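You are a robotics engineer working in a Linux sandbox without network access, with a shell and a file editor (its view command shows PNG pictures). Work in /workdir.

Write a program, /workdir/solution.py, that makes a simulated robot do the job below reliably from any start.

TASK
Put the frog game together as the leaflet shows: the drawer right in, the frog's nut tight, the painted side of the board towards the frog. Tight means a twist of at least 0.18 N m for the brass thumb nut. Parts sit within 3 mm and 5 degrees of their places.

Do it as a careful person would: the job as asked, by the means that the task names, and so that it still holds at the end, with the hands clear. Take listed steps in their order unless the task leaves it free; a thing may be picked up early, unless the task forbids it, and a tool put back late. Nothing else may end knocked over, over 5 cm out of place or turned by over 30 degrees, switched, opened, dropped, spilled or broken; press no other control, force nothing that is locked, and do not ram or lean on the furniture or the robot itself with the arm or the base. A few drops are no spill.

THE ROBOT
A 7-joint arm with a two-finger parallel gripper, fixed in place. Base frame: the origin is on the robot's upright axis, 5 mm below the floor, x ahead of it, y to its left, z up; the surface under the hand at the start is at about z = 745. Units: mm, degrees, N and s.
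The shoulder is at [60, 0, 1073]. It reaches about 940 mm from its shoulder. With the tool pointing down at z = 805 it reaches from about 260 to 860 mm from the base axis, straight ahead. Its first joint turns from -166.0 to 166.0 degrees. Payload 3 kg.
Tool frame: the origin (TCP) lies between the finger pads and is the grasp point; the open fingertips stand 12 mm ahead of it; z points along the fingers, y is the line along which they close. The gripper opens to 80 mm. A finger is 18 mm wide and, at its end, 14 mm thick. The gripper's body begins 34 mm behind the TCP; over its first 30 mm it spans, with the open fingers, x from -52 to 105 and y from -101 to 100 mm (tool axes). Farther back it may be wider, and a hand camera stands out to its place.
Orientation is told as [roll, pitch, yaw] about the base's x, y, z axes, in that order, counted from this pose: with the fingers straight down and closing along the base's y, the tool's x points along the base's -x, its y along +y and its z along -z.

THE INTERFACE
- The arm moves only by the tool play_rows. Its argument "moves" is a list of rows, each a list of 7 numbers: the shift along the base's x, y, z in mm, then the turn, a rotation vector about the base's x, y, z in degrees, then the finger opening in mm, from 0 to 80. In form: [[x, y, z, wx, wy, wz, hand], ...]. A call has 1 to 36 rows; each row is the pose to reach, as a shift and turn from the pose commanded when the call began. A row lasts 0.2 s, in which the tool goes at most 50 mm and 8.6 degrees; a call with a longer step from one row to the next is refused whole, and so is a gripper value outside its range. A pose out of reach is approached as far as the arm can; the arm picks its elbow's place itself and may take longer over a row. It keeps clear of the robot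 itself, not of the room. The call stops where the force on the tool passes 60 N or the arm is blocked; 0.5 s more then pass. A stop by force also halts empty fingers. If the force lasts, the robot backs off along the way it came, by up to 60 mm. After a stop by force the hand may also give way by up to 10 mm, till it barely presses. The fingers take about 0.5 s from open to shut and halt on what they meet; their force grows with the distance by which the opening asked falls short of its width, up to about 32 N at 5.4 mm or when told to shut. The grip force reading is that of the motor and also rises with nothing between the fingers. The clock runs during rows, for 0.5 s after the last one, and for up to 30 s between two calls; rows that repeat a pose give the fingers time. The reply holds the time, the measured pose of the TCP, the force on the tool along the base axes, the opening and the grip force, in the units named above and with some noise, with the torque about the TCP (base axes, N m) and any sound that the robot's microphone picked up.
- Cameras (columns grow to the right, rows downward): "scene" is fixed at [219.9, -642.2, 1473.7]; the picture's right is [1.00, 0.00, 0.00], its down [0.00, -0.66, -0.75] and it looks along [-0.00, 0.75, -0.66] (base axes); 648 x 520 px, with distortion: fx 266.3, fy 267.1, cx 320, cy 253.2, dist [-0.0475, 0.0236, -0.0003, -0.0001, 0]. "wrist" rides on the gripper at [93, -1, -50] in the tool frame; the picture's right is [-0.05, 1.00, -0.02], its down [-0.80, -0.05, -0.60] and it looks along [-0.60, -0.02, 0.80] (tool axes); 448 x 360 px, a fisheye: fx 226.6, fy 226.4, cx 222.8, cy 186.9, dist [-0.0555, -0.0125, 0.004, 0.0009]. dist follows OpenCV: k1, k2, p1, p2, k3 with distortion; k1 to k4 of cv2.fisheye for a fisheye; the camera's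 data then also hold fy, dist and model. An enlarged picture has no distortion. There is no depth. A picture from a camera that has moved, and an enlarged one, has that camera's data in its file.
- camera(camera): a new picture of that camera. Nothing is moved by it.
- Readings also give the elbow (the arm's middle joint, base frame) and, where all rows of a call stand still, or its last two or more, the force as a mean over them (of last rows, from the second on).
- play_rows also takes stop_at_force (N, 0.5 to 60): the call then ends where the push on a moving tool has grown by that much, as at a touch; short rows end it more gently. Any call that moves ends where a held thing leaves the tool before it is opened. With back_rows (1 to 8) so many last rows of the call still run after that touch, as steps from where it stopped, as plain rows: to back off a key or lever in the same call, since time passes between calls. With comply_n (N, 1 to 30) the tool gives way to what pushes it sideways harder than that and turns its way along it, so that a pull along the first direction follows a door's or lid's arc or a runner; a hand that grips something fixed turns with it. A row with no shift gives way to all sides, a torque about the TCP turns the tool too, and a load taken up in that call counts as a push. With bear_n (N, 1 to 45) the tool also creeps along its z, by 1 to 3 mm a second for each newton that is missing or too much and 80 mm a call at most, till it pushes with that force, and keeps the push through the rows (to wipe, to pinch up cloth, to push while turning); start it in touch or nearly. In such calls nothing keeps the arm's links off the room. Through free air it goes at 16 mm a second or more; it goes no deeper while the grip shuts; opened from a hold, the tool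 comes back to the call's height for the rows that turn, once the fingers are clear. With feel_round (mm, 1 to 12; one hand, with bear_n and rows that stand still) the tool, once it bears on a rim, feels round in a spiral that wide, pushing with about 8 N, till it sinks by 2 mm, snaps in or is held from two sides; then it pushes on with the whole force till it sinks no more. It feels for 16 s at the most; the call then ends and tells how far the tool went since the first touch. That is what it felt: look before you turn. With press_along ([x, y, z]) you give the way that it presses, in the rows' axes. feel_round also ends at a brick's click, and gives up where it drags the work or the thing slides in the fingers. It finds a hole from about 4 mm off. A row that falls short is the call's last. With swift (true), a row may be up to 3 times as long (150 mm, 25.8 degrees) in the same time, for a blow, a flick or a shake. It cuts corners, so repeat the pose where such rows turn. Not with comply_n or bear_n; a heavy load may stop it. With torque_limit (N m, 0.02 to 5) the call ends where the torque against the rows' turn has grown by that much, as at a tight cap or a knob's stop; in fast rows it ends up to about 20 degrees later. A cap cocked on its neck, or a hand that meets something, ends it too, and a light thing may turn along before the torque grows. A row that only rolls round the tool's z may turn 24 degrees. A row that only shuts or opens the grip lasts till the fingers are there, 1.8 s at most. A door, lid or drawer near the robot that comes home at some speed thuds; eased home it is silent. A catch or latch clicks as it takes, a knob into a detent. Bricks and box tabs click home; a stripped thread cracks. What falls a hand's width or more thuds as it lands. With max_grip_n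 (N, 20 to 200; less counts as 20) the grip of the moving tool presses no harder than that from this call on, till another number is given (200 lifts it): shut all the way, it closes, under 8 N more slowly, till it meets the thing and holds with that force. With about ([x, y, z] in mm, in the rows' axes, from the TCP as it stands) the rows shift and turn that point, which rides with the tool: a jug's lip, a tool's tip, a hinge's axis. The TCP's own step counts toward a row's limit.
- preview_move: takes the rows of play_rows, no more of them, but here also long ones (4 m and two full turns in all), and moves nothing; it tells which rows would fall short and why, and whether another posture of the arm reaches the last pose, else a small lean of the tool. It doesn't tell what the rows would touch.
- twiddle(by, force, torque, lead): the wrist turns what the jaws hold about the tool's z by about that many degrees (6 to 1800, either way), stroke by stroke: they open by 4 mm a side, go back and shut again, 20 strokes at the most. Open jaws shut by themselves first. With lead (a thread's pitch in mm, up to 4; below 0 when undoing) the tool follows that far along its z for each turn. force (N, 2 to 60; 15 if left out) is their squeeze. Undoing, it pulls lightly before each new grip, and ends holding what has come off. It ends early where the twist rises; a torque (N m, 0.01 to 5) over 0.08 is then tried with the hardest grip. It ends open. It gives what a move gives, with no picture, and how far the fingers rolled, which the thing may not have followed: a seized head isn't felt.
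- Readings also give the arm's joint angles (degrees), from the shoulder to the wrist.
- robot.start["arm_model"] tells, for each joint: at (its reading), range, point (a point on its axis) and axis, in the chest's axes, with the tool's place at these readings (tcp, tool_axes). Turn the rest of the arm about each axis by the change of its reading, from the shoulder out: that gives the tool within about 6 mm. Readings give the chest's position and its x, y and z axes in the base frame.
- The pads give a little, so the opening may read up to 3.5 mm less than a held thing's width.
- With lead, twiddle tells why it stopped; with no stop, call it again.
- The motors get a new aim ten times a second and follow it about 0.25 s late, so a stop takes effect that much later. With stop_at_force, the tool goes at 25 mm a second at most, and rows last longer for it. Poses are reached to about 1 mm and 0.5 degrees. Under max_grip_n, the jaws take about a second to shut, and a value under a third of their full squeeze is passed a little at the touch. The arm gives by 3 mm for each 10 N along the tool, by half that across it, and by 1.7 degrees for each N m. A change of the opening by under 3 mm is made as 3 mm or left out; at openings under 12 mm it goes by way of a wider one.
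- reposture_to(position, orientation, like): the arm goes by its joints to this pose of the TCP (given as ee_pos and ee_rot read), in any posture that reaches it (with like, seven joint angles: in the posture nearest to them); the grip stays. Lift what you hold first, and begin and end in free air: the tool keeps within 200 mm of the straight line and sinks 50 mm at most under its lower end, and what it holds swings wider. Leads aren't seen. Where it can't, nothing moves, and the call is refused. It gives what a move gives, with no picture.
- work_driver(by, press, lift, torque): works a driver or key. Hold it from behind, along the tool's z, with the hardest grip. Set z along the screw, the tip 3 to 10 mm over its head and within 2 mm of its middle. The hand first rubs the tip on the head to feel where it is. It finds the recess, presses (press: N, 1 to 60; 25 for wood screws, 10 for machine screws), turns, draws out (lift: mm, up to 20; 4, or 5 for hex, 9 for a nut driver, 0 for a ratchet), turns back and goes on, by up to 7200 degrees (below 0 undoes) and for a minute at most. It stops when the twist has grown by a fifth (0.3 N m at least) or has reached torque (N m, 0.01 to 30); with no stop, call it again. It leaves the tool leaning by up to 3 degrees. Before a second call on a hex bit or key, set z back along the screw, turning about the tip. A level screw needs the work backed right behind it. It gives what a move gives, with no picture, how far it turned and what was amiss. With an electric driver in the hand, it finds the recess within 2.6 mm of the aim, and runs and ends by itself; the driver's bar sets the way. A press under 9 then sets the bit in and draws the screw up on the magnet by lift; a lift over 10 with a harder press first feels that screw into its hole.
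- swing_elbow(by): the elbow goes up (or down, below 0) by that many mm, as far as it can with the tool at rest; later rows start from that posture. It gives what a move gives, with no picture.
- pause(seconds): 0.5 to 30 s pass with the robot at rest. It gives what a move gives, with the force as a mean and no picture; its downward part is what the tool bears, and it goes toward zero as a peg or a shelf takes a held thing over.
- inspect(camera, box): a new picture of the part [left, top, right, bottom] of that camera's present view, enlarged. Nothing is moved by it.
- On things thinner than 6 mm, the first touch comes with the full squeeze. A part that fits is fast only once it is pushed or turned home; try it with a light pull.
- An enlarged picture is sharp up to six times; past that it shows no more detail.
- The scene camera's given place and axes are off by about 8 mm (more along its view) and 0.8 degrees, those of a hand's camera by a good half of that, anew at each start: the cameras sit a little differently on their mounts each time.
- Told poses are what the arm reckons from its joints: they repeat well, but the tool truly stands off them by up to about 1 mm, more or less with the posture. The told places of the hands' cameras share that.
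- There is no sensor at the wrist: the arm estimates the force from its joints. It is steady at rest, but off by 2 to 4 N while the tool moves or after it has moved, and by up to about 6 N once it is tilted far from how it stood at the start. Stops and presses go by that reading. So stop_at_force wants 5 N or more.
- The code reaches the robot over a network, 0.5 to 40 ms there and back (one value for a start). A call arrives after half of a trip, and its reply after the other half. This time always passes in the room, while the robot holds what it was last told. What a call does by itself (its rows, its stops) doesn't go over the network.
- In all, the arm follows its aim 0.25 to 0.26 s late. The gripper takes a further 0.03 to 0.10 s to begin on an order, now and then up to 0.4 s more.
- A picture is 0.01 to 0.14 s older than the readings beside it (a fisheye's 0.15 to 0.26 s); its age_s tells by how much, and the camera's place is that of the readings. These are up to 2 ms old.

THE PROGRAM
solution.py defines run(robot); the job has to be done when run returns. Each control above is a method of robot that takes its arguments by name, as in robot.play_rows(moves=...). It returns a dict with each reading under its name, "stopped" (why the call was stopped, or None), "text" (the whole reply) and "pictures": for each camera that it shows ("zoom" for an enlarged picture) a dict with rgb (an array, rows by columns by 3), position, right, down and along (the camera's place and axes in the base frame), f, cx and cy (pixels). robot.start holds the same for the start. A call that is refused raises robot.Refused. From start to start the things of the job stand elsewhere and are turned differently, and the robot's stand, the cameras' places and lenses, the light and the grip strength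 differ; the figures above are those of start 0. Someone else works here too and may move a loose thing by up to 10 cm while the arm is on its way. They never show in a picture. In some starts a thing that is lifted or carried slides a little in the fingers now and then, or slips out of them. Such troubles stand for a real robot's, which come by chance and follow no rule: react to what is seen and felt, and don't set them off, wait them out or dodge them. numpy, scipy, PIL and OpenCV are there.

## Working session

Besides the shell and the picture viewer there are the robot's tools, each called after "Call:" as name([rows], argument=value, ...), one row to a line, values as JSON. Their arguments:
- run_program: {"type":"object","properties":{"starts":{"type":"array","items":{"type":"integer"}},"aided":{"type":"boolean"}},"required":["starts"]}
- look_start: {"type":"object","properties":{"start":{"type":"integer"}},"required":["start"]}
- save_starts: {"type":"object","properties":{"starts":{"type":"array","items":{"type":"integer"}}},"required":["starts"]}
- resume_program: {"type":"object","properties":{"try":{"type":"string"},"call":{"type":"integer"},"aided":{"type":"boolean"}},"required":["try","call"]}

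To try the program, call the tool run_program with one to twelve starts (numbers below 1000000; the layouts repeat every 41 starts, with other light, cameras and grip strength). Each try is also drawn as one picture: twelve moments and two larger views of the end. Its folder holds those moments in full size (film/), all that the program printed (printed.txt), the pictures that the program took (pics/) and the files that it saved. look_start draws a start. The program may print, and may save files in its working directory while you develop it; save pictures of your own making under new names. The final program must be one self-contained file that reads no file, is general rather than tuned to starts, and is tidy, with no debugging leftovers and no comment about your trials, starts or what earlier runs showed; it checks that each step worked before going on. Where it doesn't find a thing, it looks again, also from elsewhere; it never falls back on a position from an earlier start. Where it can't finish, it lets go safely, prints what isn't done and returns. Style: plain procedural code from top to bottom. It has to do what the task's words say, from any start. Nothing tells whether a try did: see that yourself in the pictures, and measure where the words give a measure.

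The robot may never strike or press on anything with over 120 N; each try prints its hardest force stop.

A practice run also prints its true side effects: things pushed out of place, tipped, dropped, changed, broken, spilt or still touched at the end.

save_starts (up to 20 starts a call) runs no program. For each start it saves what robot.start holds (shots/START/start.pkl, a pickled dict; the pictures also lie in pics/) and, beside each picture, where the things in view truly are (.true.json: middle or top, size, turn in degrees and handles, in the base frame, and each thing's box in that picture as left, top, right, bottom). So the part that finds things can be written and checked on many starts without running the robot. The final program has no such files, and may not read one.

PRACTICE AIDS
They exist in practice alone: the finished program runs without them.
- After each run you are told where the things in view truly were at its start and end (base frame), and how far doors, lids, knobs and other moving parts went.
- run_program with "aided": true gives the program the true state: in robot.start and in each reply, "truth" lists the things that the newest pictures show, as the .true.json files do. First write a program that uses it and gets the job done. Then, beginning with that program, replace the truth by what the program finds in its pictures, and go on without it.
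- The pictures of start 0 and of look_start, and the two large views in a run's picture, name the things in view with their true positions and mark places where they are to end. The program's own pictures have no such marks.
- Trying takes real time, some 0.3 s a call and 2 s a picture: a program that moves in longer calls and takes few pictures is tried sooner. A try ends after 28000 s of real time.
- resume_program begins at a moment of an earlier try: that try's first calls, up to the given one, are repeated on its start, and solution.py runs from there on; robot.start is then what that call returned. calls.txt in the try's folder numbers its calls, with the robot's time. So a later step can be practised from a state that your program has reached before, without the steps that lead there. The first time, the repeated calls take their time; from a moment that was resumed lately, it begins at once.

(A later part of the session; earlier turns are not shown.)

```bash
cd /workdir && wc src/*.py dev/*.py dev/*.sh && cat src/10_geom.py src/15_shapes.py src/20_motion.py
```

```text
021: 12 starts, only start 9 assembled (12 starts run in parallel: 22 min); many different failures being analysed
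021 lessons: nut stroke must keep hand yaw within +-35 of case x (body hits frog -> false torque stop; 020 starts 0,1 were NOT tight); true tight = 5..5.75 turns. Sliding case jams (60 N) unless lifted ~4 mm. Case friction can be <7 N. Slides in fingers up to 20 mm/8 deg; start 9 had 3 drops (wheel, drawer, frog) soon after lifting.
    78    254   1836 src/10_geom.py
    94    679   4655 src/15_shapes.py
   123    658   4963 src/20_motion.py
    72    457   3388 src/25_clear.py
   278   1921  14627 src/30_pictures.py
   283   1961  14897 src/40_survey.py
   178   1280   9177 src/50_handling.py
   124    913   6610 src/60_room.py
   219   1169   9995 src/70_job.py
    80    426   4666 dev/base.py
    57    156   3644 dev/cal.py
    50    144   2818 dev/cam.py
    32    146   1997 dev/dbg.py
    26     44   1173 dev/e1.py
     5     13    315 dev/e10.py
     9     18    324 dev/e2.py
    11     23    496 dev/e3.py
    33     64   1570 dev/e4.py
    21     58   1054 dev/e5.py
    12     28    695 dev/e6.py
    19     55   1264 dev/e7.py
    11     34    996 dev/e8.py
    20     75   1521 dev/e8a.py
    10     51   1005 dev/e9.py
    28     96   2412 dev/e9a.py
     9     33    484 dev/ed.py
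    28    164   1711 dev/lg.py
     6     21    463 dev/m1.py
    20     60   1414 dev/maps.py
    22     62   1079 dev/meas.py
    11     43    637 dev/mont.py
    28     98   1726 dev/off.py
    91    561   4056 dev/old_edges.py
    11     40    587 dev/show.py
    51    207   3195 dev/sim.py
    17     87   1447 dev/sv.py
     4     14    325 dev/why.py
    16     63    595 dev/build.sh
     2     26    176 dev/lg.sh
  2189  12202 113993 total
"""Put the frog game together: drawer, frog, thumb nut, paddle wheel, hoops, back board.

Poses are 4 x 4 matrices in the base frame (mm). The parts' shapes are given for a
case 250 mm wide; W["k"] is the measured scale of the game at hand.
"""
from functools import lru_cache
from itertools import combinations, product

import cv2
import numpy as np
from scipy import ndimage
from scipy.spatial import ConvexHull, KDTree
from scipy.spatial.transform import Rotation

W = {}  # what is known of the robot and the table, filled in as the job goes on
X, Y, Z = np.eye(3)


# ---------------------------------------------------------------- geometry

def shift(x=0.0, y=0.0, z=0.0):
    pose = np.eye(4)
    pose[:3, 3] = x, y, z
    return pose


def turn(x=0.0, y=0.0, z=0.0):
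    """The pose of a rotation vector, in degrees."""
    pose = np.eye(4)
    pose[:3, :3] = cv2.Rodrigues(np.radians([x, y, z], dtype=float))[0]
    return pose


def upright(x, y, z, yaw):
    return shift(x, y, z) @ turn(z=yaw)


def nudged(pose, six):
    """The pose after a shift and a turn in its own axes."""
    return pose @ shift(*six[:3]) @ turn(*six[3:6])


def inverse(pose):
    return np.linalg.inv(pose)


def place(pose, points):
    return np.asarray(points, float) @ pose[:3, :3].T + pose[:3, 3]


def rotvec(pose):
    return Rotation.from_matrix(pose[:3, :3]).as_rotvec(degrees=True)


def heading(v):
    return np.degrees(np.arctan2(v[1], v[0]))


def yaw_of(pose):
    return heading(pose[:3, 0])


def tilt_of(pose):
    return np.degrees(np.arccos(np.clip(pose[2, 2], -1, 1)))


def wrap(angle, low=-180.0):
    return (angle - low) % 360 + low


def unit(v):
    return v / (np.linalg.norm(v, axis=-1, keepdims=True) + 1e-12)


def corners(xs, ys, zs):
    return np.array([[x, y, z] for x in xs for y in ys for z in zs], float)


# ---------------------------------------------------------------- shapes

# A shape is a list of convex solids, each a colour, its corners and their hull.

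def solid(colour, points):
    points = np.array(points, float)
    return colour, points, ConvexHull(points)


def block(colour, xs, ys, zs):
    return solid(colour, corners(xs, ys, zs))


def ring(centre, r, axis=Z, n=24):
    u = unit(np.cross(axis, X if abs(axis[0]) < 0.9 else Y))
    a = np.linspace(0, 2 * np.pi, n, endpoint=False)[:, None]
    return np.array(centre) + r * (np.cos(a) * u + np.sin(a) * np.cross(axis, u))


def rod(colour, a, b, r, n=12):
    axis = unit(np.subtract(b, a, dtype=float))
    return solid(colour, [*ring(a, r, axis, n), *ring(b, r, axis, n)])


def egg(colour, centre, radii, lean=0.0):
    ball = np.vstack([ring(Z * np.sin(a), np.cos(a), n=12) for a in np.linspace(-1.4, 1.4, 7)])
    return solid(colour, place(shift(*centre) @ turn(x=lean), 1.015 * ball * radii))


DECK = 69.0  # the case's frame is the middle of its deck, this high over the table
HOLES = np.array([[-80, -45, 0], [-80, 20, 0], [0, -45, 0], [80, -45, 0]], float)
SIDES = (-1, 1)
WIRE = [(24, 0, 0), *[(24 * np.cos(a), 0, 38 + 24 * np.sin(a)) for a in np.linspace(0, np.pi, 9)],
        (-24, 0, 0)]
SHAPES = {
    "case": [block("red", (-125, 125), (-80, 80), (-66, -14)),
             block("deck", (-125, 125), (-80, 80), (-14, 0)),
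             *[rod("white", h, h + 0.05 * Z, 17.95, 32) for h in HOLES],
             *[rod("hole", h, h + 0.1 * Z, 15.85, 32) for h in HOLES],
             *[block("wood", (100 * s, 122 * s), (55.5, 79.5), (0, 50)) for s in SIDES],
             *[block("any", (19 * s, 23.5 * s), (-53.8, -36.2), (0, 35)) for s in SIDES]],
    "drawer": [block("wood", (-112, 112), (-54.5, 75.5), (0, 4)),
               *[block("wood", (x - 3, x + 3), (-54.5, 75.5), (0, 41)) for x in (-109, -37.5, 37.5, 109)],
               block("wood", (-109, 109), (75.5, 81.5), (0, 41)),
               block("yellow", (-112, 112), (-62.5, -54.5), (2, 44.5)),
               rod("wood", (0, -81.5, 22), (0, -74, 22), 10)],
    "frog": [solid("brass", [(x, y * s, z) for x, y in ((-40.5, 12), (-24, 24), (24, 24), (74.5, 12))
                             for s in SIDES for z in (0, 4)]),
             *[rod("hole", (x, 0, 3.95), (x, 0, 4.05), 3.5, 16) for x in (-33, 62)],
             egg("green", (0, 5, 19), (18, 19, 16)),
             egg("green", (0, -17, 30), (19, 18, 7), 10),
             egg("green", (0, -9, 45), (19.5, 19, 7), -44),
             *[egg("green", (17 * s, 7, 15), (6.7, 16, 10)) for s in SIDES],
             *[egg("green", (14 * s, -16, 19), (4.5, 4.5, 15)) for s in SIDES],
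             *[egg("any", (11 * s, -3, 53), (5.5, 5.5, 5.5)) for s in SIDES]],
    "nut": [rod("brass", (0, 0, 4), (0, 0, 14), 12.05, 32), rod("any", (0, 0, 0), (0, 0, 4), 8),
            *[rod("hole", (0, 0, z - 0.05), (0, 0, z + 0.05), 3.3, 16) for z in (0, 14)]],
    "wheel": [*[solid(colour, place(turn(x=a), corners((-18, 18), (2.5, 17), (-1.3, 1.3))))
                for colour, a in (("yellow", 45), ("red", 135), ("yellow", 225), ("red", 315))],
              rod("any", (-31, 0, 0), (31, 0, 0), 3)],
    "hoop": [rod("brass", a, b, 2.9) for a, b in zip(WIRE, WIRE[1:])],
    "board": [block("blue", (-108, 108), (-4, 4), (0, 120))],
    "groove": [block("wood", (-70, 70), (5 * s, 30 * s), (0, 26)) for s in SIDES],
    "drilled": [block("wood", (-85, 85), (-18, 18), (0, 18))],
    "leaflet": [solid("white", [(200 * s, y, z) for s in SIDES for y, z in ((0, 0), (178, 256), (190, 0))]),
                block("any", (-900, 900), (200, 260), (0, 700))],  # with the wall behind it
}
SHAPES.update(knob=SHAPES["drawer"][-1:], bore=SHAPES["nut"][-1:])


def kind_of(name):
    return name.split()[-1]


def shape_of(name):
    return SHAPES[kind_of(name)]


def points_of(name, pose):
    return place(pose, np.vstack([points for _, points, _ in shape_of(name)]) * W["k"])


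@lru_cache
def hand_shape(gap):
    """The hand in its own frame: z runs up the fingers, the camera is at -x. It sees the first five solids."""
    shape = [block("any", (-22, 22), (-101, 101), (34, 100))]
    for s in SIDES:
        y = s * (gap / 2 + np.array([0, 14.5, 8, 12, 26.5]))
        shape.append(block("any", (-9.3, 9.3), y[:2], (-12.2, 6)))
        shape.append(solid("any", [*corners((-9.3, 9.3), y[1:3], [6]), *corners((-10.5, 10.5), y[3:], (23, 36))]))
    return shape + [block("any", (-32, 32), (-101, 101), (55, 100)), block("any", (22, 52), (-16, 16), (45, 100)),
                    block("any", (-118, -76), (-16, 16), (42, 110)), rod("any", 100 * Z, 280 * Z, 62)]


# ---------------------------------------------------------------- moving the arm

SHOULDER = np.array([60.0, 0.0, 1073.0])


def call(control, **arguments):
    """Use a control of the robot and keep its readings."""
    reply = getattr(W["robot"], control)(**arguments)
    if "ee_pos" in reply:
        W["hand"] = shift(*reply["ee_pos"])
        W["hand"][:3, :3] = Rotation.from_euler("xyz", reply["ee_rot"], degrees=True).as_matrix()
        W["gap"], W["joints"] = reply["finger_gap"], reply["joint angles"]
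        W["force"], W["torque"] = np.array(reply["wrist_force"]), np.array(reply["wrist_torque"])
    return reply


def bearing(point):
    return heading(point[:2] - SHOULDER[:2])


def radius(point):
    return np.linalg.norm(point[:2] - SHOULDER[:2])


def polar(angle, distance, z):
    return np.array([*(SHOULDER + distance * turn(z=angle)[:3, 0])[:2], z])


def wrist_for(pose):
    """For a pose of the hand: how far the wrist is from the shoulder, and how far the last joint twists."""
    flange, up = place(pose, [0, 0, 207]), pose[:3, 2]
    forearm = SHOULDER - flange
    for _ in range(4):
        inward = unit(forearm - up * (forearm @ up))
        line = SHOULDER - flange - 88 * inward
        stretch, line = np.linalg.norm(line), unit(line)
        bend = np.arccos(min((stretch ** 2 + 393 ** 2 - 327 ** 2) / (2 * stretch * 393), 1)) + 0.21
        forearm = np.cos(bend) * line + np.sin(bend) * unit(Z - line * line[2])
    return stretch, wrap(-heading(-inward @ pose[:3, :3]), -135)


def strain(pose):
    """0 for a pose that the arm takes with ease, 1 at its limits, more beyond them."""
    stretch, twist = wrist_for(pose)
    return max(0, (stretch - 685) / 30, (290 - stretch) / 60, (abs(twist - 45) - 125) / 30)


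def twist_and_lean(pose):
    """The hand's turn about the upright, counted from its bearing, and the rest of its rotation."""
    q = Rotation.from_matrix(pose[:3, :3]).as_quat()
    yaw = 2 * np.degrees(np.arctan2(q[2], q[3]))
    away = bearing(pose[:3, 3])
    return wrap(yaw - away, wrist_for(pose)[1] - 180), rotvec(turn(z=-away) @ pose @ turn(z=away - yaw))


def between(a, b, step, step_turn):
    """Evenly spaced poses on the straight way from a to b."""
    way, spin = b[:3, 3] - a[:3, 3], rotvec(b @ inverse(a))
    n = int(max(np.linalg.norm(way) / step, np.linalg.norm(spin) / step_turn)) + 1
    return [shift(*(a[:3, 3] + way * t)) @ turn(*(spin * t)) @ shift(*-a[:3, 3]) @ a
            for t in np.arange(1, n + 1) / n]


def play(rows, **options):
    moves = [[*map(float, row), float(np.clip(W["opening"], 0, 80))] for row in rows]
    return call("play_rows", moves=moves, **options)["stopped"]


def move(*poses, step=40.0, step_turn=7.5, **options):
    """Go through the poses in straight lines. Returns why the arm stopped early, or None."""
    path = [W["hand"]]
    for pose in poses:
        path += between(path[-1], pose, step, step_turn)
    for first in range(1, len(path), 36):
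        start = path[first - 1]
        rows = [[*(p[:3, 3] - start[:3, 3]), *rotvec(p @ inverse(start))] for p in path[first:first + 36]]
        stopped = play(rows, **options)
        if stopped:
            return stopped
    return None


def feel(*poses, force=10.0, step=5.0):
    """Go slowly, and stop at a touch."""
    return move(*poses, step=step, step_turn=3, stop_at_force=force)


def off_by(a, b):
    return np.linalg.norm(a[:3, 3] - b[:3, 3]), np.linalg.norm(rotvec(a @ inverse(b)))


def settle(pose):
    """Go to a pose close by, and take out what the joints' friction leaves of the way."""
    move(pose, step=5, step_turn=3)
    for _ in range(3):
        distance, angle = off_by(W["hand"], pose)
        if distance < 0.45 and angle < 0.35:
            break
        play([0.7 * np.r_[pose[:3, 3] - W["hand"][:3, 3], rotvec(pose @ inverse(W["hand"]))]])


def fingers(opening, **options):
    W["opening"] = opening
    play([np.zeros(6)] * 2, **options)


def arc(a, b, height, pull=0.0):
    """A way from a up to the height, round the robot (pull mm nearer to it) and down to b."""
    (twist_a, lean_a), (twist_b, lean_b) = twist_and_lean(a), twist_and_lean(b)
    twist_a = wrap(twist_a, -W["joints"][6] - 180)
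    start = np.r_[bearing(a[:3, 3]), radius(a[:3, 3]), max(a[2, 3], height), twist_a, lean_a]
    end = np.r_[bearing(b[:3, 3]), radius(b[:3, 3]), max(b[2, 3], height), twist_b, lean_b]
    change = np.abs(end - start)
    spin = abs(end[0] + end[3] - start[0] - start[3]) + np.linalg.norm(change[4:])
    n = int(max((change[0] * 13 + change[1] + change[2] + 3 * pull) / 38, spin / 7)) + 1
    path = []
    for t in np.linspace(0, 1, n + 1):
        away, distance, z, twist, *lean = start + t * (end - start)
        pose = upright(*polar(away, distance - pull * np.sin(np.pi * t), z), away) @ turn(*lean) @ turn(z=twist)
        path.append(shift(*(-max(0, wrist_for(pose)[0] - 715) * turn(z=away)[:3, 0])) @ pose)
    return path + [b]
```

```bash
cd /workdir && cat src/25_clear.py src/30_pictures.py
```

```text
# ---------------------------------------------------------------- keeping clear

ROOMY = 20.0  # gaps are measured up to this width


@lru_cache
def body(what):
    """For a thing's name, or the hand's finger gap: its shape, points along its edges and its bounds."""
    shape = shape_of(what) if isinstance(what, str) else hand_shape(what)
    skin = np.vstack([np.linspace(a, b, int(np.linalg.norm(b - a) / 6) + 2) for _, points, hull in shape
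                      for face in hull.simplices for a, b in combinations(points[face], 2)])
    skin = skin[np.unique(skin.round(), axis=0, return_index=True)[1]]
    return shape, skin, (skin.max(0) + skin.min(0)) / 2, np.ptp(skin, axis=0) / 2 + ROOMY


def gap_between(a, pose_a, b, pose_b):
    """The gap between two bodies; below zero where they overlap."""
    pair = [(*body(what), pose @ np.diag([W["k"] if isinstance(what, str) else 1] * 3 + [1]))
            for what, pose in ((a, pose_a), (b, pose_b))]
    (*_, middle_a, half_a, pose_a), (*_, middle_b, half_b, pose_b) = pair
    gap = ROOMY
    if np.linalg.norm(place(pose_a, middle_a) - place(pose_b, middle_b)) < np.linalg.norm([half_a, half_b], axis=1).sum():
        for (shape, _, middle, half, pose), (_, skin, _, _, other) in (pair, pair[::-1]):
            points = place(inverse(pose) @ other, skin)
            points = points[(np.abs(points - middle) < half).all(1)]
            for _, _, hull in shape if len(points) else []:
                gap = min(gap, (points @ hull.equations[:, :3].T + hull.equations[:, 3]).max(1).min())
    return gap


def all_but(*names):
    return {name: pose for name, pose in W["at"].items() if name not in names}


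def gaps_round(what, pose, things):
    """The gaps between a body and each of the things."""
    return np.array([ROOMY, *(gap_between(what, pose, name, at) for name, at in things.items())])


def lowest(pose):
    """The height of the lowest point of the hand at a pose, with what it holds."""
    points = [place(pose, body(80)[1])] + [points_of(name, pose @ held) for name, held in W["held"].items()]
    return np.vstack(points)[:, 2].min()


def trouble(pose, gap, things):
    """How awkward a pose of the hand is: near the arm's limits or near things. Infinite if it won't do."""
    effort = strain(pose)
    if effort > 1 or place(pose, body(round(gap))[1])[:, 2].min() < W["table"] + 0.5:
        return np.inf
    gaps = gaps_round(round(gap), pose, things)
    return 6 * effort ** 2 + np.sum(12 / gaps - 12 / ROOMY) if gaps.min() > 0.8 else np.inf


def aloft(pose):
    """The pose, raised till the hand and its load pass over all but the leaflet."""
    top = max([W["table"] + 128 * W["k"], *(points_of(name, at)[:, 2].max()
                                            for name, at in all_but("leaflet").items())])
    return shift(z=max(0, top + 25 - lowest(pose))) @ pose


def travel(goal):
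    """Go up, over the things and down to a pose. Returns why the arm stopped early, or None."""
    height = max(aloft(shift(z=-500) @ pose)[2, 3] for pose in (W["hand"], goal))
    load = [(80, np.eye(4)), *W["held"].items()]
    for more, pull in product((0, 60, 120, 180), (0, 70, 140)):
        path = arc(W["hand"], goal, height + more, pull)
        if all(gaps_round(what, pose @ held, W["at"]).min() > 15 for pose in path[:-1] for what, held in load):
            break
    return move(*path)


# ---------------------------------------------------------------- pictures

def project(pic, points, eye=None):
    eye = pic["eye"] if eye is None else eye
    d = (np.asarray(points, float) - eye[:3, 3]) @ eye[:3, :3]
    if pic.get("model") == "fisheye":
        r = np.hypot(d[..., 0], d[..., 1]) + 1e-9
        t = np.minimum(np.arctan2(r, d[..., 2]), 1.5)
        gain = t * np.polyval([*pic["dist"][3::-1], 1], t * t) / r
    else:
        gain = 1 / np.maximum(d[..., 2], 1.0)
    return np.stack([pic["cx"] + pic["f"] * d[..., 0] * gain,
                     pic["cy"] + pic.get("fy", pic["f"]) * d[..., 1] * gain], -1)


def sample(image, pixels):
    rows = np.clip(pixels, -9, 9999).astype(np.float32).reshape(-1, *pixels.shape[-2:])
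    return cv2.remap(image, rows, None, cv2.INTER_LINEAR).reshape(pixels.shape[:-1] + image.shape[2:])


def seen_at(pic, colour, points):
    """How much the points look like the colour, and whether they are in clear view."""
    pixels = project(pic, points)
    return sample(pic["like"][colour], pixels), sample(pic["clear"], pixels) > 0.99


def fill(image, pixels, value):
    outline = cv2.convexHull((np.clip(pixels, -3e4, 3e4) * 16).astype(np.int32))
    cv2.fillConvexPoly(image, outline, value, shift=4)


def spread(points):
    """The points and more between them, since the lens bends straight edges."""
    return np.linspace(points[:, None], points[None], 7).reshape(-1, 3)


def ramp(value, none, full):
    return np.clip((value - none) / (full - none), 0, 1)


def likenesses(image):
    """For each colour of the game, how much each pixel looks like it."""
    hue, rich, bright = cv2.split(cv2.cvtColor(cv2.GaussianBlur(image, (0, 0), 0.6) / 255, cv2.COLOR_RGB2HSV))

    def near(centre, width, least):
        return (ramp(np.abs(wrap(hue - centre)), width + 5, width - 3) * ramp(rich, least - 0.06, least + 0.06)
                * ramp(bright, 0.06, 0.14))

    warm = near(47, 26, 0.19)
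    golden = ramp((hue - 37) / 12 + (rich - 0.53) / 0.2, -0.3, 0.6)
    return {"deck": near(162, 24, 0.2), "green": near(103, 24, 0.27), "blue": near(222, 18, 0.4),
            "pale blue": near(226, 20, 0.18), "red": near(6, 17, 0.36), "wood": warm * (1 - 0.5 * golden),
            "brass": warm * (0.7 + 0.3 * golden), "yellow": warm * (0.5 + 0.5 * golden),
            "white": ramp(rich, 0.32, 0.18) * ramp(bright, 0.25, 0.45), "hole": ramp(bright, 0.36, 0.16),
            "gaudy": ramp(rich, 0.15, 0.27) * ramp(bright, 0.06, 0.14), "light": np.log(bright + 0.03),
            "any": 0 * hue}


def developed(pic):
    """Add the camera's pose, a colour-balanced image and the part that the hand leaves clear."""
    pic = dict(pic, hand=W["hand"], told=shift(*pic["position"]))
    pic["told"][:3, :3] = Rotation.from_matrix(np.array([pic["right"], pic["down"], pic["along"]]).T).as_matrix()
    pic["eye"] = nudged(pic["told"], W["mount"])
    image = pic["rgb"].astype(np.float32)
    cast = "wide cast" if pic.get("model") == "fisheye" else "zoom cast"
    if cast not in W:
        top, low = image.max(2), image.min(2)
        grey = image[(low > 0.65 * top) & (top > 50) & (top < 245)]
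        W[cast] = np.median(grey / grey.mean(1, keepdims=True), 0)
    pic["image"] = image / W[cast]
    pic["like"] = likenesses(pic["image"])
    clear = np.ones(image.shape[:2], np.float32)
    for _, points, _ in hand_shape(round(W["gap"]))[:5]:
        fill(clear, project(pic, place(W["hand"], spread(points))), 0)
    if pic.get("model") == "fisheye":
        rows, columns = np.indices(clear.shape)
        clear[np.hypot(columns - pic["cx"], rows - pic["cy"]) > 0.94 * pic["f"]] = 0
    pic["clear"] = cv2.erode(clear, np.ones((5, 5)))
    return pic


def wide():
    call("pause", seconds=0.5)
    W["wide"] = developed(call("camera", camera="wrist")["pictures"]["wrist"])
    return W["wide"]


def eye_in_hand():
    return nudged(inverse(W["wide"]["hand"]) @ W["wide"]["told"], W["mount"])


def enlarged(points):
    """An enlarged wrist picture that takes in the points, as far as they are in view."""
    size = np.array(W["wide"]["rgb"].shape[1::-1], float)
    pixels = project(W["wide"], points, W["hand"] @ eye_in_hand())
    low = np.clip(pixels.min(0), [30, 5], size - [70, 45])
    high = np.clip(pixels.max(0), low + 40, size - [30, 5])
    call("pause", seconds=0.5)
    return developed(call("inspect", camera="wrist", box=[*map(float, (*low, *high))])["pictures"]["zoom"])


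def viewpoint(target, distance, yaw, slant):
    """The hand's pose from which the camera looks at the target, slant degrees off straight down."""
    eye = eye_in_hand()
    hand = turn(z=yaw) @ turn(y=np.degrees(np.arctan2(eye[0, 2], -eye[2, 2])) - slant)
    return shift(*(target - place(hand @ eye, [0, 0, distance]))) @ hand


def level_grid(centre, count, cell):
    """A level grid of points, count cells each way from the centre: columns along x, rows along y."""
    steps = np.arange(-count, count + 1) * cell
    return centre + np.stack([*np.meshgrid(steps, steps), np.zeros((len(steps),) * 2)], -1)


def without(pic, things):
    """The picture with these things blanked out."""
    clear = np.ones_like(pic["clear"])
    for name, pose in things.items():
        for _, points, _ in shape_of(name)[:1 if name == "leaflet" else None]:
            fill(clear, project(pic, place(pose, spread(points) * W["k"])), 0)
    return dict(pic, clear=pic["clear"] * cv2.erode(clear, np.ones((3, 3))))


def without_load(pic):
    return without(pic, {name: pic["hand"] @ held for name, held in W["held"].items()})


# ---------------------------------------------------------------- fitting shapes to pictures

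def first_hits(shape, eye, points):
    """The colour that each ray from the eye through a point meets first, and at what share of the way."""
    nearest, colours = np.full(len(points), np.inf), np.full(len(points), "any", object)
    for colour, _, hull in shape:
        rate = (points - eye) @ hull.equations[:, :3].T
        share = -(hull.equations @ [*eye, 1]) / np.where(rate == 0, 1e-12, rate)
        enter = np.where(rate < 0, share, 0).max(1)
        hit = (enter < np.where(rate >= 0, share, np.inf).min(1)) & (enter < nearest)
        nearest[hit], colours[hit] = enter[hit], colour
    return colours, nearest


def outline_of(pic, name, pose):
    """Samples of the thing's visible outlines in its own frame: points, outward directions
    and the colours inside and outside."""
    shape, eye = shape_of(name), place(inverse(pose), pic["eye"][:3, 3]) / W["k"]
    spacing = np.ptp(points_of(name, np.eye(4)), axis=0).max() / 60 + 1
    points, outward, own = [], [], []
    for colour, vertices, hull in shape:
        facing = hull.equations @ [*eye, 1] > 0
        for face, corner in np.argwhere(facing[:, None] & ~facing[hull.neighbors] & (colour != "any")):
            a, b = vertices[np.delete(hull.simplices[face], corner)]
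            n = int(np.linalg.norm(b - a) / spacing + {"hole": 1.0, "green": 0.0, "blue": 8.0}.get(colour, 0.6))
            if n:
                out = unit(np.cross(b - a, a - eye))
                points += list(a + (np.arange(n)[:, None] + 0.5) / n * (b - a))
                outward += [out * np.sign(out @ (a - vertices.mean(0)))] * n
                own += [colour] * n
    points, outward, own = np.reshape(points, (-1, 3)), np.reshape(outward, (-1, 3)), np.array(own, object)
    inside, inside_at = first_hits(shape, eye, points - 0.3 * outward)
    outside, outside_at = first_hits(shape, eye, points + 0.9 * outward)
    seen = (inside == own) & (inside_at > 0.95) & (outside != own) & (outside_at > 0.97)
    return points[seen] * W["k"], outward[seen], own[seen], outside[seen]


def find_edges(pic, outline, pose, reach):
    """Seek the outline's edges within reach (mm). Returns the points whose edge was found,
    the edges' pixels and normals, and how many points were in view."""
    points, outward, own, outside = outline
    if reach < 2:  # the frog's body is known only roughly
        points, outward, own, outside = (column[own != "green"] for column in outline)
    at = project(pic, place(pose, points))
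    if not len(points):
        return points, at, at, 0
    across = np.cross(outward, unit(points - place(inverse(pose), pic["eye"][:3, 3])))
    along = unit(project(pic, place(pose, points + 0.1 * across)) - at)
    normal = np.stack([-along[:, 1], along[:, 0]], 1)
    rate = 10 * np.sum(normal * (project(pic, place(pose, points + 0.1 * outward)) - at), 1)
    normal *= np.sign(rate)[:, None]
    span = np.clip(reach * np.median(np.abs(rate)), 1.5, 60) + 3
    steps = np.arange(-span, span, 0.5)
    pixels = at[:, None] + steps[:, None] * normal[:, None]
    likeness = np.zeros(pixels.shape[:2])
    for colour in {*own, *outside}:
        likeness += sample(pic["like"][colour], pixels) * (1.0 * (own == colour) - (outside == colour))[:, None]
    drop = (ndimage.maximum_filter1d(likeness, 7, axis=1, origin=3)
            - ndimage.minimum_filter1d(likeness, 7, axis=1, origin=-3))
    slope = ndimage.gaussian_filter1d(sample(pic["image"], pixels), 1.6, axis=1, order=1, mode="nearest")
    slope = 2 * np.linalg.norm(slope - 0.5 * slope.mean(2, keepdims=True), axis=2)
    clear = ndimage.minimum_filter1d(sample(pic["clear"], pixels) > 0.99, 7, axis=1)
    crest = (slope == ndimage.maximum_filter1d(slope, 3, axis=1)) & clear & (np.abs(steps) < span - 2.9)
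    score = crest * np.sqrt(slope) * ramp(drop, 0.15, 0.7) * (1 - 0.5 * (steps / span) ** 2)
    best, rows = np.clip(np.argmax(score, 1), 1, len(steps) - 2), np.arange(len(at))
    before, peak, after = (slope[rows, best + i] for i in (-1, 0, 1))
    offset = steps[best] + 0.25 * np.clip((after - before) / (2 * peak - before - after + 1e-9), -1, 1)
    found = score[rows, best] > 0.4
    return points[found], (at + offset[:, None] * normal)[found], normal[found], clear[:, len(steps) // 2].sum()


def edge_misses(pic, edges, pose, eye=None, scale=1.0):
    """How many pixels each found edge lies off the outline."""
    points, pixels, normal, _ = edges
    return np.sum((project(pic, place(pose, points * scale), eye) - pixels) * normal, 1)


def solve(misses, values, slack, noise):
    """Robust least squares for values that should stay within about slack of zero."""
    for _ in range(6):
        miss = misses(values)
        rates = np.stack([(misses(values + 0.01 * e) - miss) / 0.01 for e in np.eye(len(values))], 1)
        weight = 0.3 / (noise ** 2 + miss ** 2)
        normal = rates.T @ (rates * weight[:, None]) + np.diag(1 / np.square(slack))
        values = values - np.linalg.solve(normal, rates.T @ (weight * miss) + values / np.square(slack))
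    return values


def fit(pics, name, pose, slack, reaches, pivot=None):
    """Fit a thing's outline to pictures. slack: how far it may lie off along and about the pivot's axes,
    else the base's. Returns the pose and the share of the outline that the pictures bear out."""
    def varied(six):
        return nudged(pivot, six) @ inverse(pivot) @ pose

    def misses(six):
        return np.concatenate([edge_misses(p, e, varied(six)) for p, e in zip(pics, edges)])

    values, pivot = np.zeros(6), shift(*pose[:3, 3]) if pivot is None else pivot
    sharpness = pics[0]["f"] / max(place(inverse(pics[0]["eye"]), pose[:3, 3])[2], 60)
    for reach in reaches:
        edges = [find_edges(p, outline_of(p, name, varied(values)), varied(values), reach) for p in pics]
        values = solve(misses, values, slack, max(0.6, 0.3 * reach * sharpness))
    borne_out = np.sum(np.abs(misses(values)) < max(1.2, 0.6 * sharpness))
    return varied(values), borne_out / max(sum(e[3] for e in edges), 25)


def match(pics, name, rest, centre, window, yaws):
    """Slide and turn a thing's coloured silhouette over pictures, round a centre. rest is its pose
    at x = y = yaw = 0. Returns the best score, 1 at most, and its pose."""
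    points = points_of(name, rest)
    middle = (points.min(0) + points.max(0)) / 2
    rest, size = shift(*-middle[:2]) @ rest, np.linalg.norm(np.ptp(points, axis=0))
    cell = size / 110 + 0.5
    n, m = int(0.72 * size / cell) + 8, int(window / cell) + 1
    centre = np.array([centre[0], centre[1], middle[2]])
    shape = [(colour, vertices) for colour, vertices, _ in shape_of(name)
             if colour != "hole" or np.ptp(vertices[:, 0]) > 10]
    colours = sorted({colour for colour, _ in shape} - {"any"})
    scores = np.zeros((len(yaws), 2 * m + 1, 2 * m + 1))
    for pic in pics:
        pixels = project(pic, level_grid(centre, n + m, cell))
        clear = sample(pic["clear"], pixels)
        like = [sample(pic["like"][colour], pixels) for colour in colours]
        around = np.max([v for v, colour in zip(like, colours) if colour not in ("white", "hole")], 0) * clear
        eye = pic["eye"][:3, 3] - centre
        blur = 2 * np.linalg.norm(eye) / pic["f"] / cell
        for i, yaw in enumerate(yaws):
            pose = turn(z=yaw) @ shift(z=-middle[2]) @ rest
            solids = [(colour, place(pose, vertices * W["k"])) for colour, vertices in shape]
            drawn = np.zeros((2 * n + 1, 2 * n + 1), np.uint8)
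            for colour, v in sorted(solids, key=lambda s: s[1][:, 2].max()):
                flat = eye[:2] + (v[:, :2] - eye[:2]) * eye[2] / np.maximum(eye[2] - v[:, 2:], 1)
                fill(drawn, flat / cell + n, 99 if colour == "any" else colours.index(colour) + 1)
            masks = [np.float32(drawn == j + 1) for j in range(len(colours))]
            weights = np.array([mask.sum() + 1e-6 for mask in masks]) ** 0.5
            for mask, v, weight in zip(masks, like, weights):
                scores[i] += cv2.matchTemplate((2 * v - 1) * clear, mask, cv2.TM_CCORR) / weight / weights.sum()
            band = np.float32(np.abs(cv2.distanceTransform(np.uint8(drawn == 0), cv2.DIST_L2, 3) - blur - 3) <= 2)
            scores[i] -= cv2.matchTemplate(around, band, cv2.TM_CCORR) / (band.sum() + 1)
    i, row, column = np.unravel_index(np.argmax(scores), scores.shape)
    x, y = centre[0] + (column - m) * cell, centre[1] + (row - m) * cell
    return scores.max() / len(pics), upright(x, y, 0, yaws[i]) @ rest, (x, y), yaws[i]


def search(pics, name, rests, centre, window):
    """The best match of a thing near a centre, in any of its ways to rest and turned any way."""
    rough = [(*match(pics, name, rest, centre, window, np.arange(0, 360, 10)), rest) for rest in rests]
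    _, _, centre, yaw, rest = max(rough, key=lambda found: found[0])
    return match(pics, name, rest, centre, 12, yaw + np.arange(-8, 9, 2))[:2]
```

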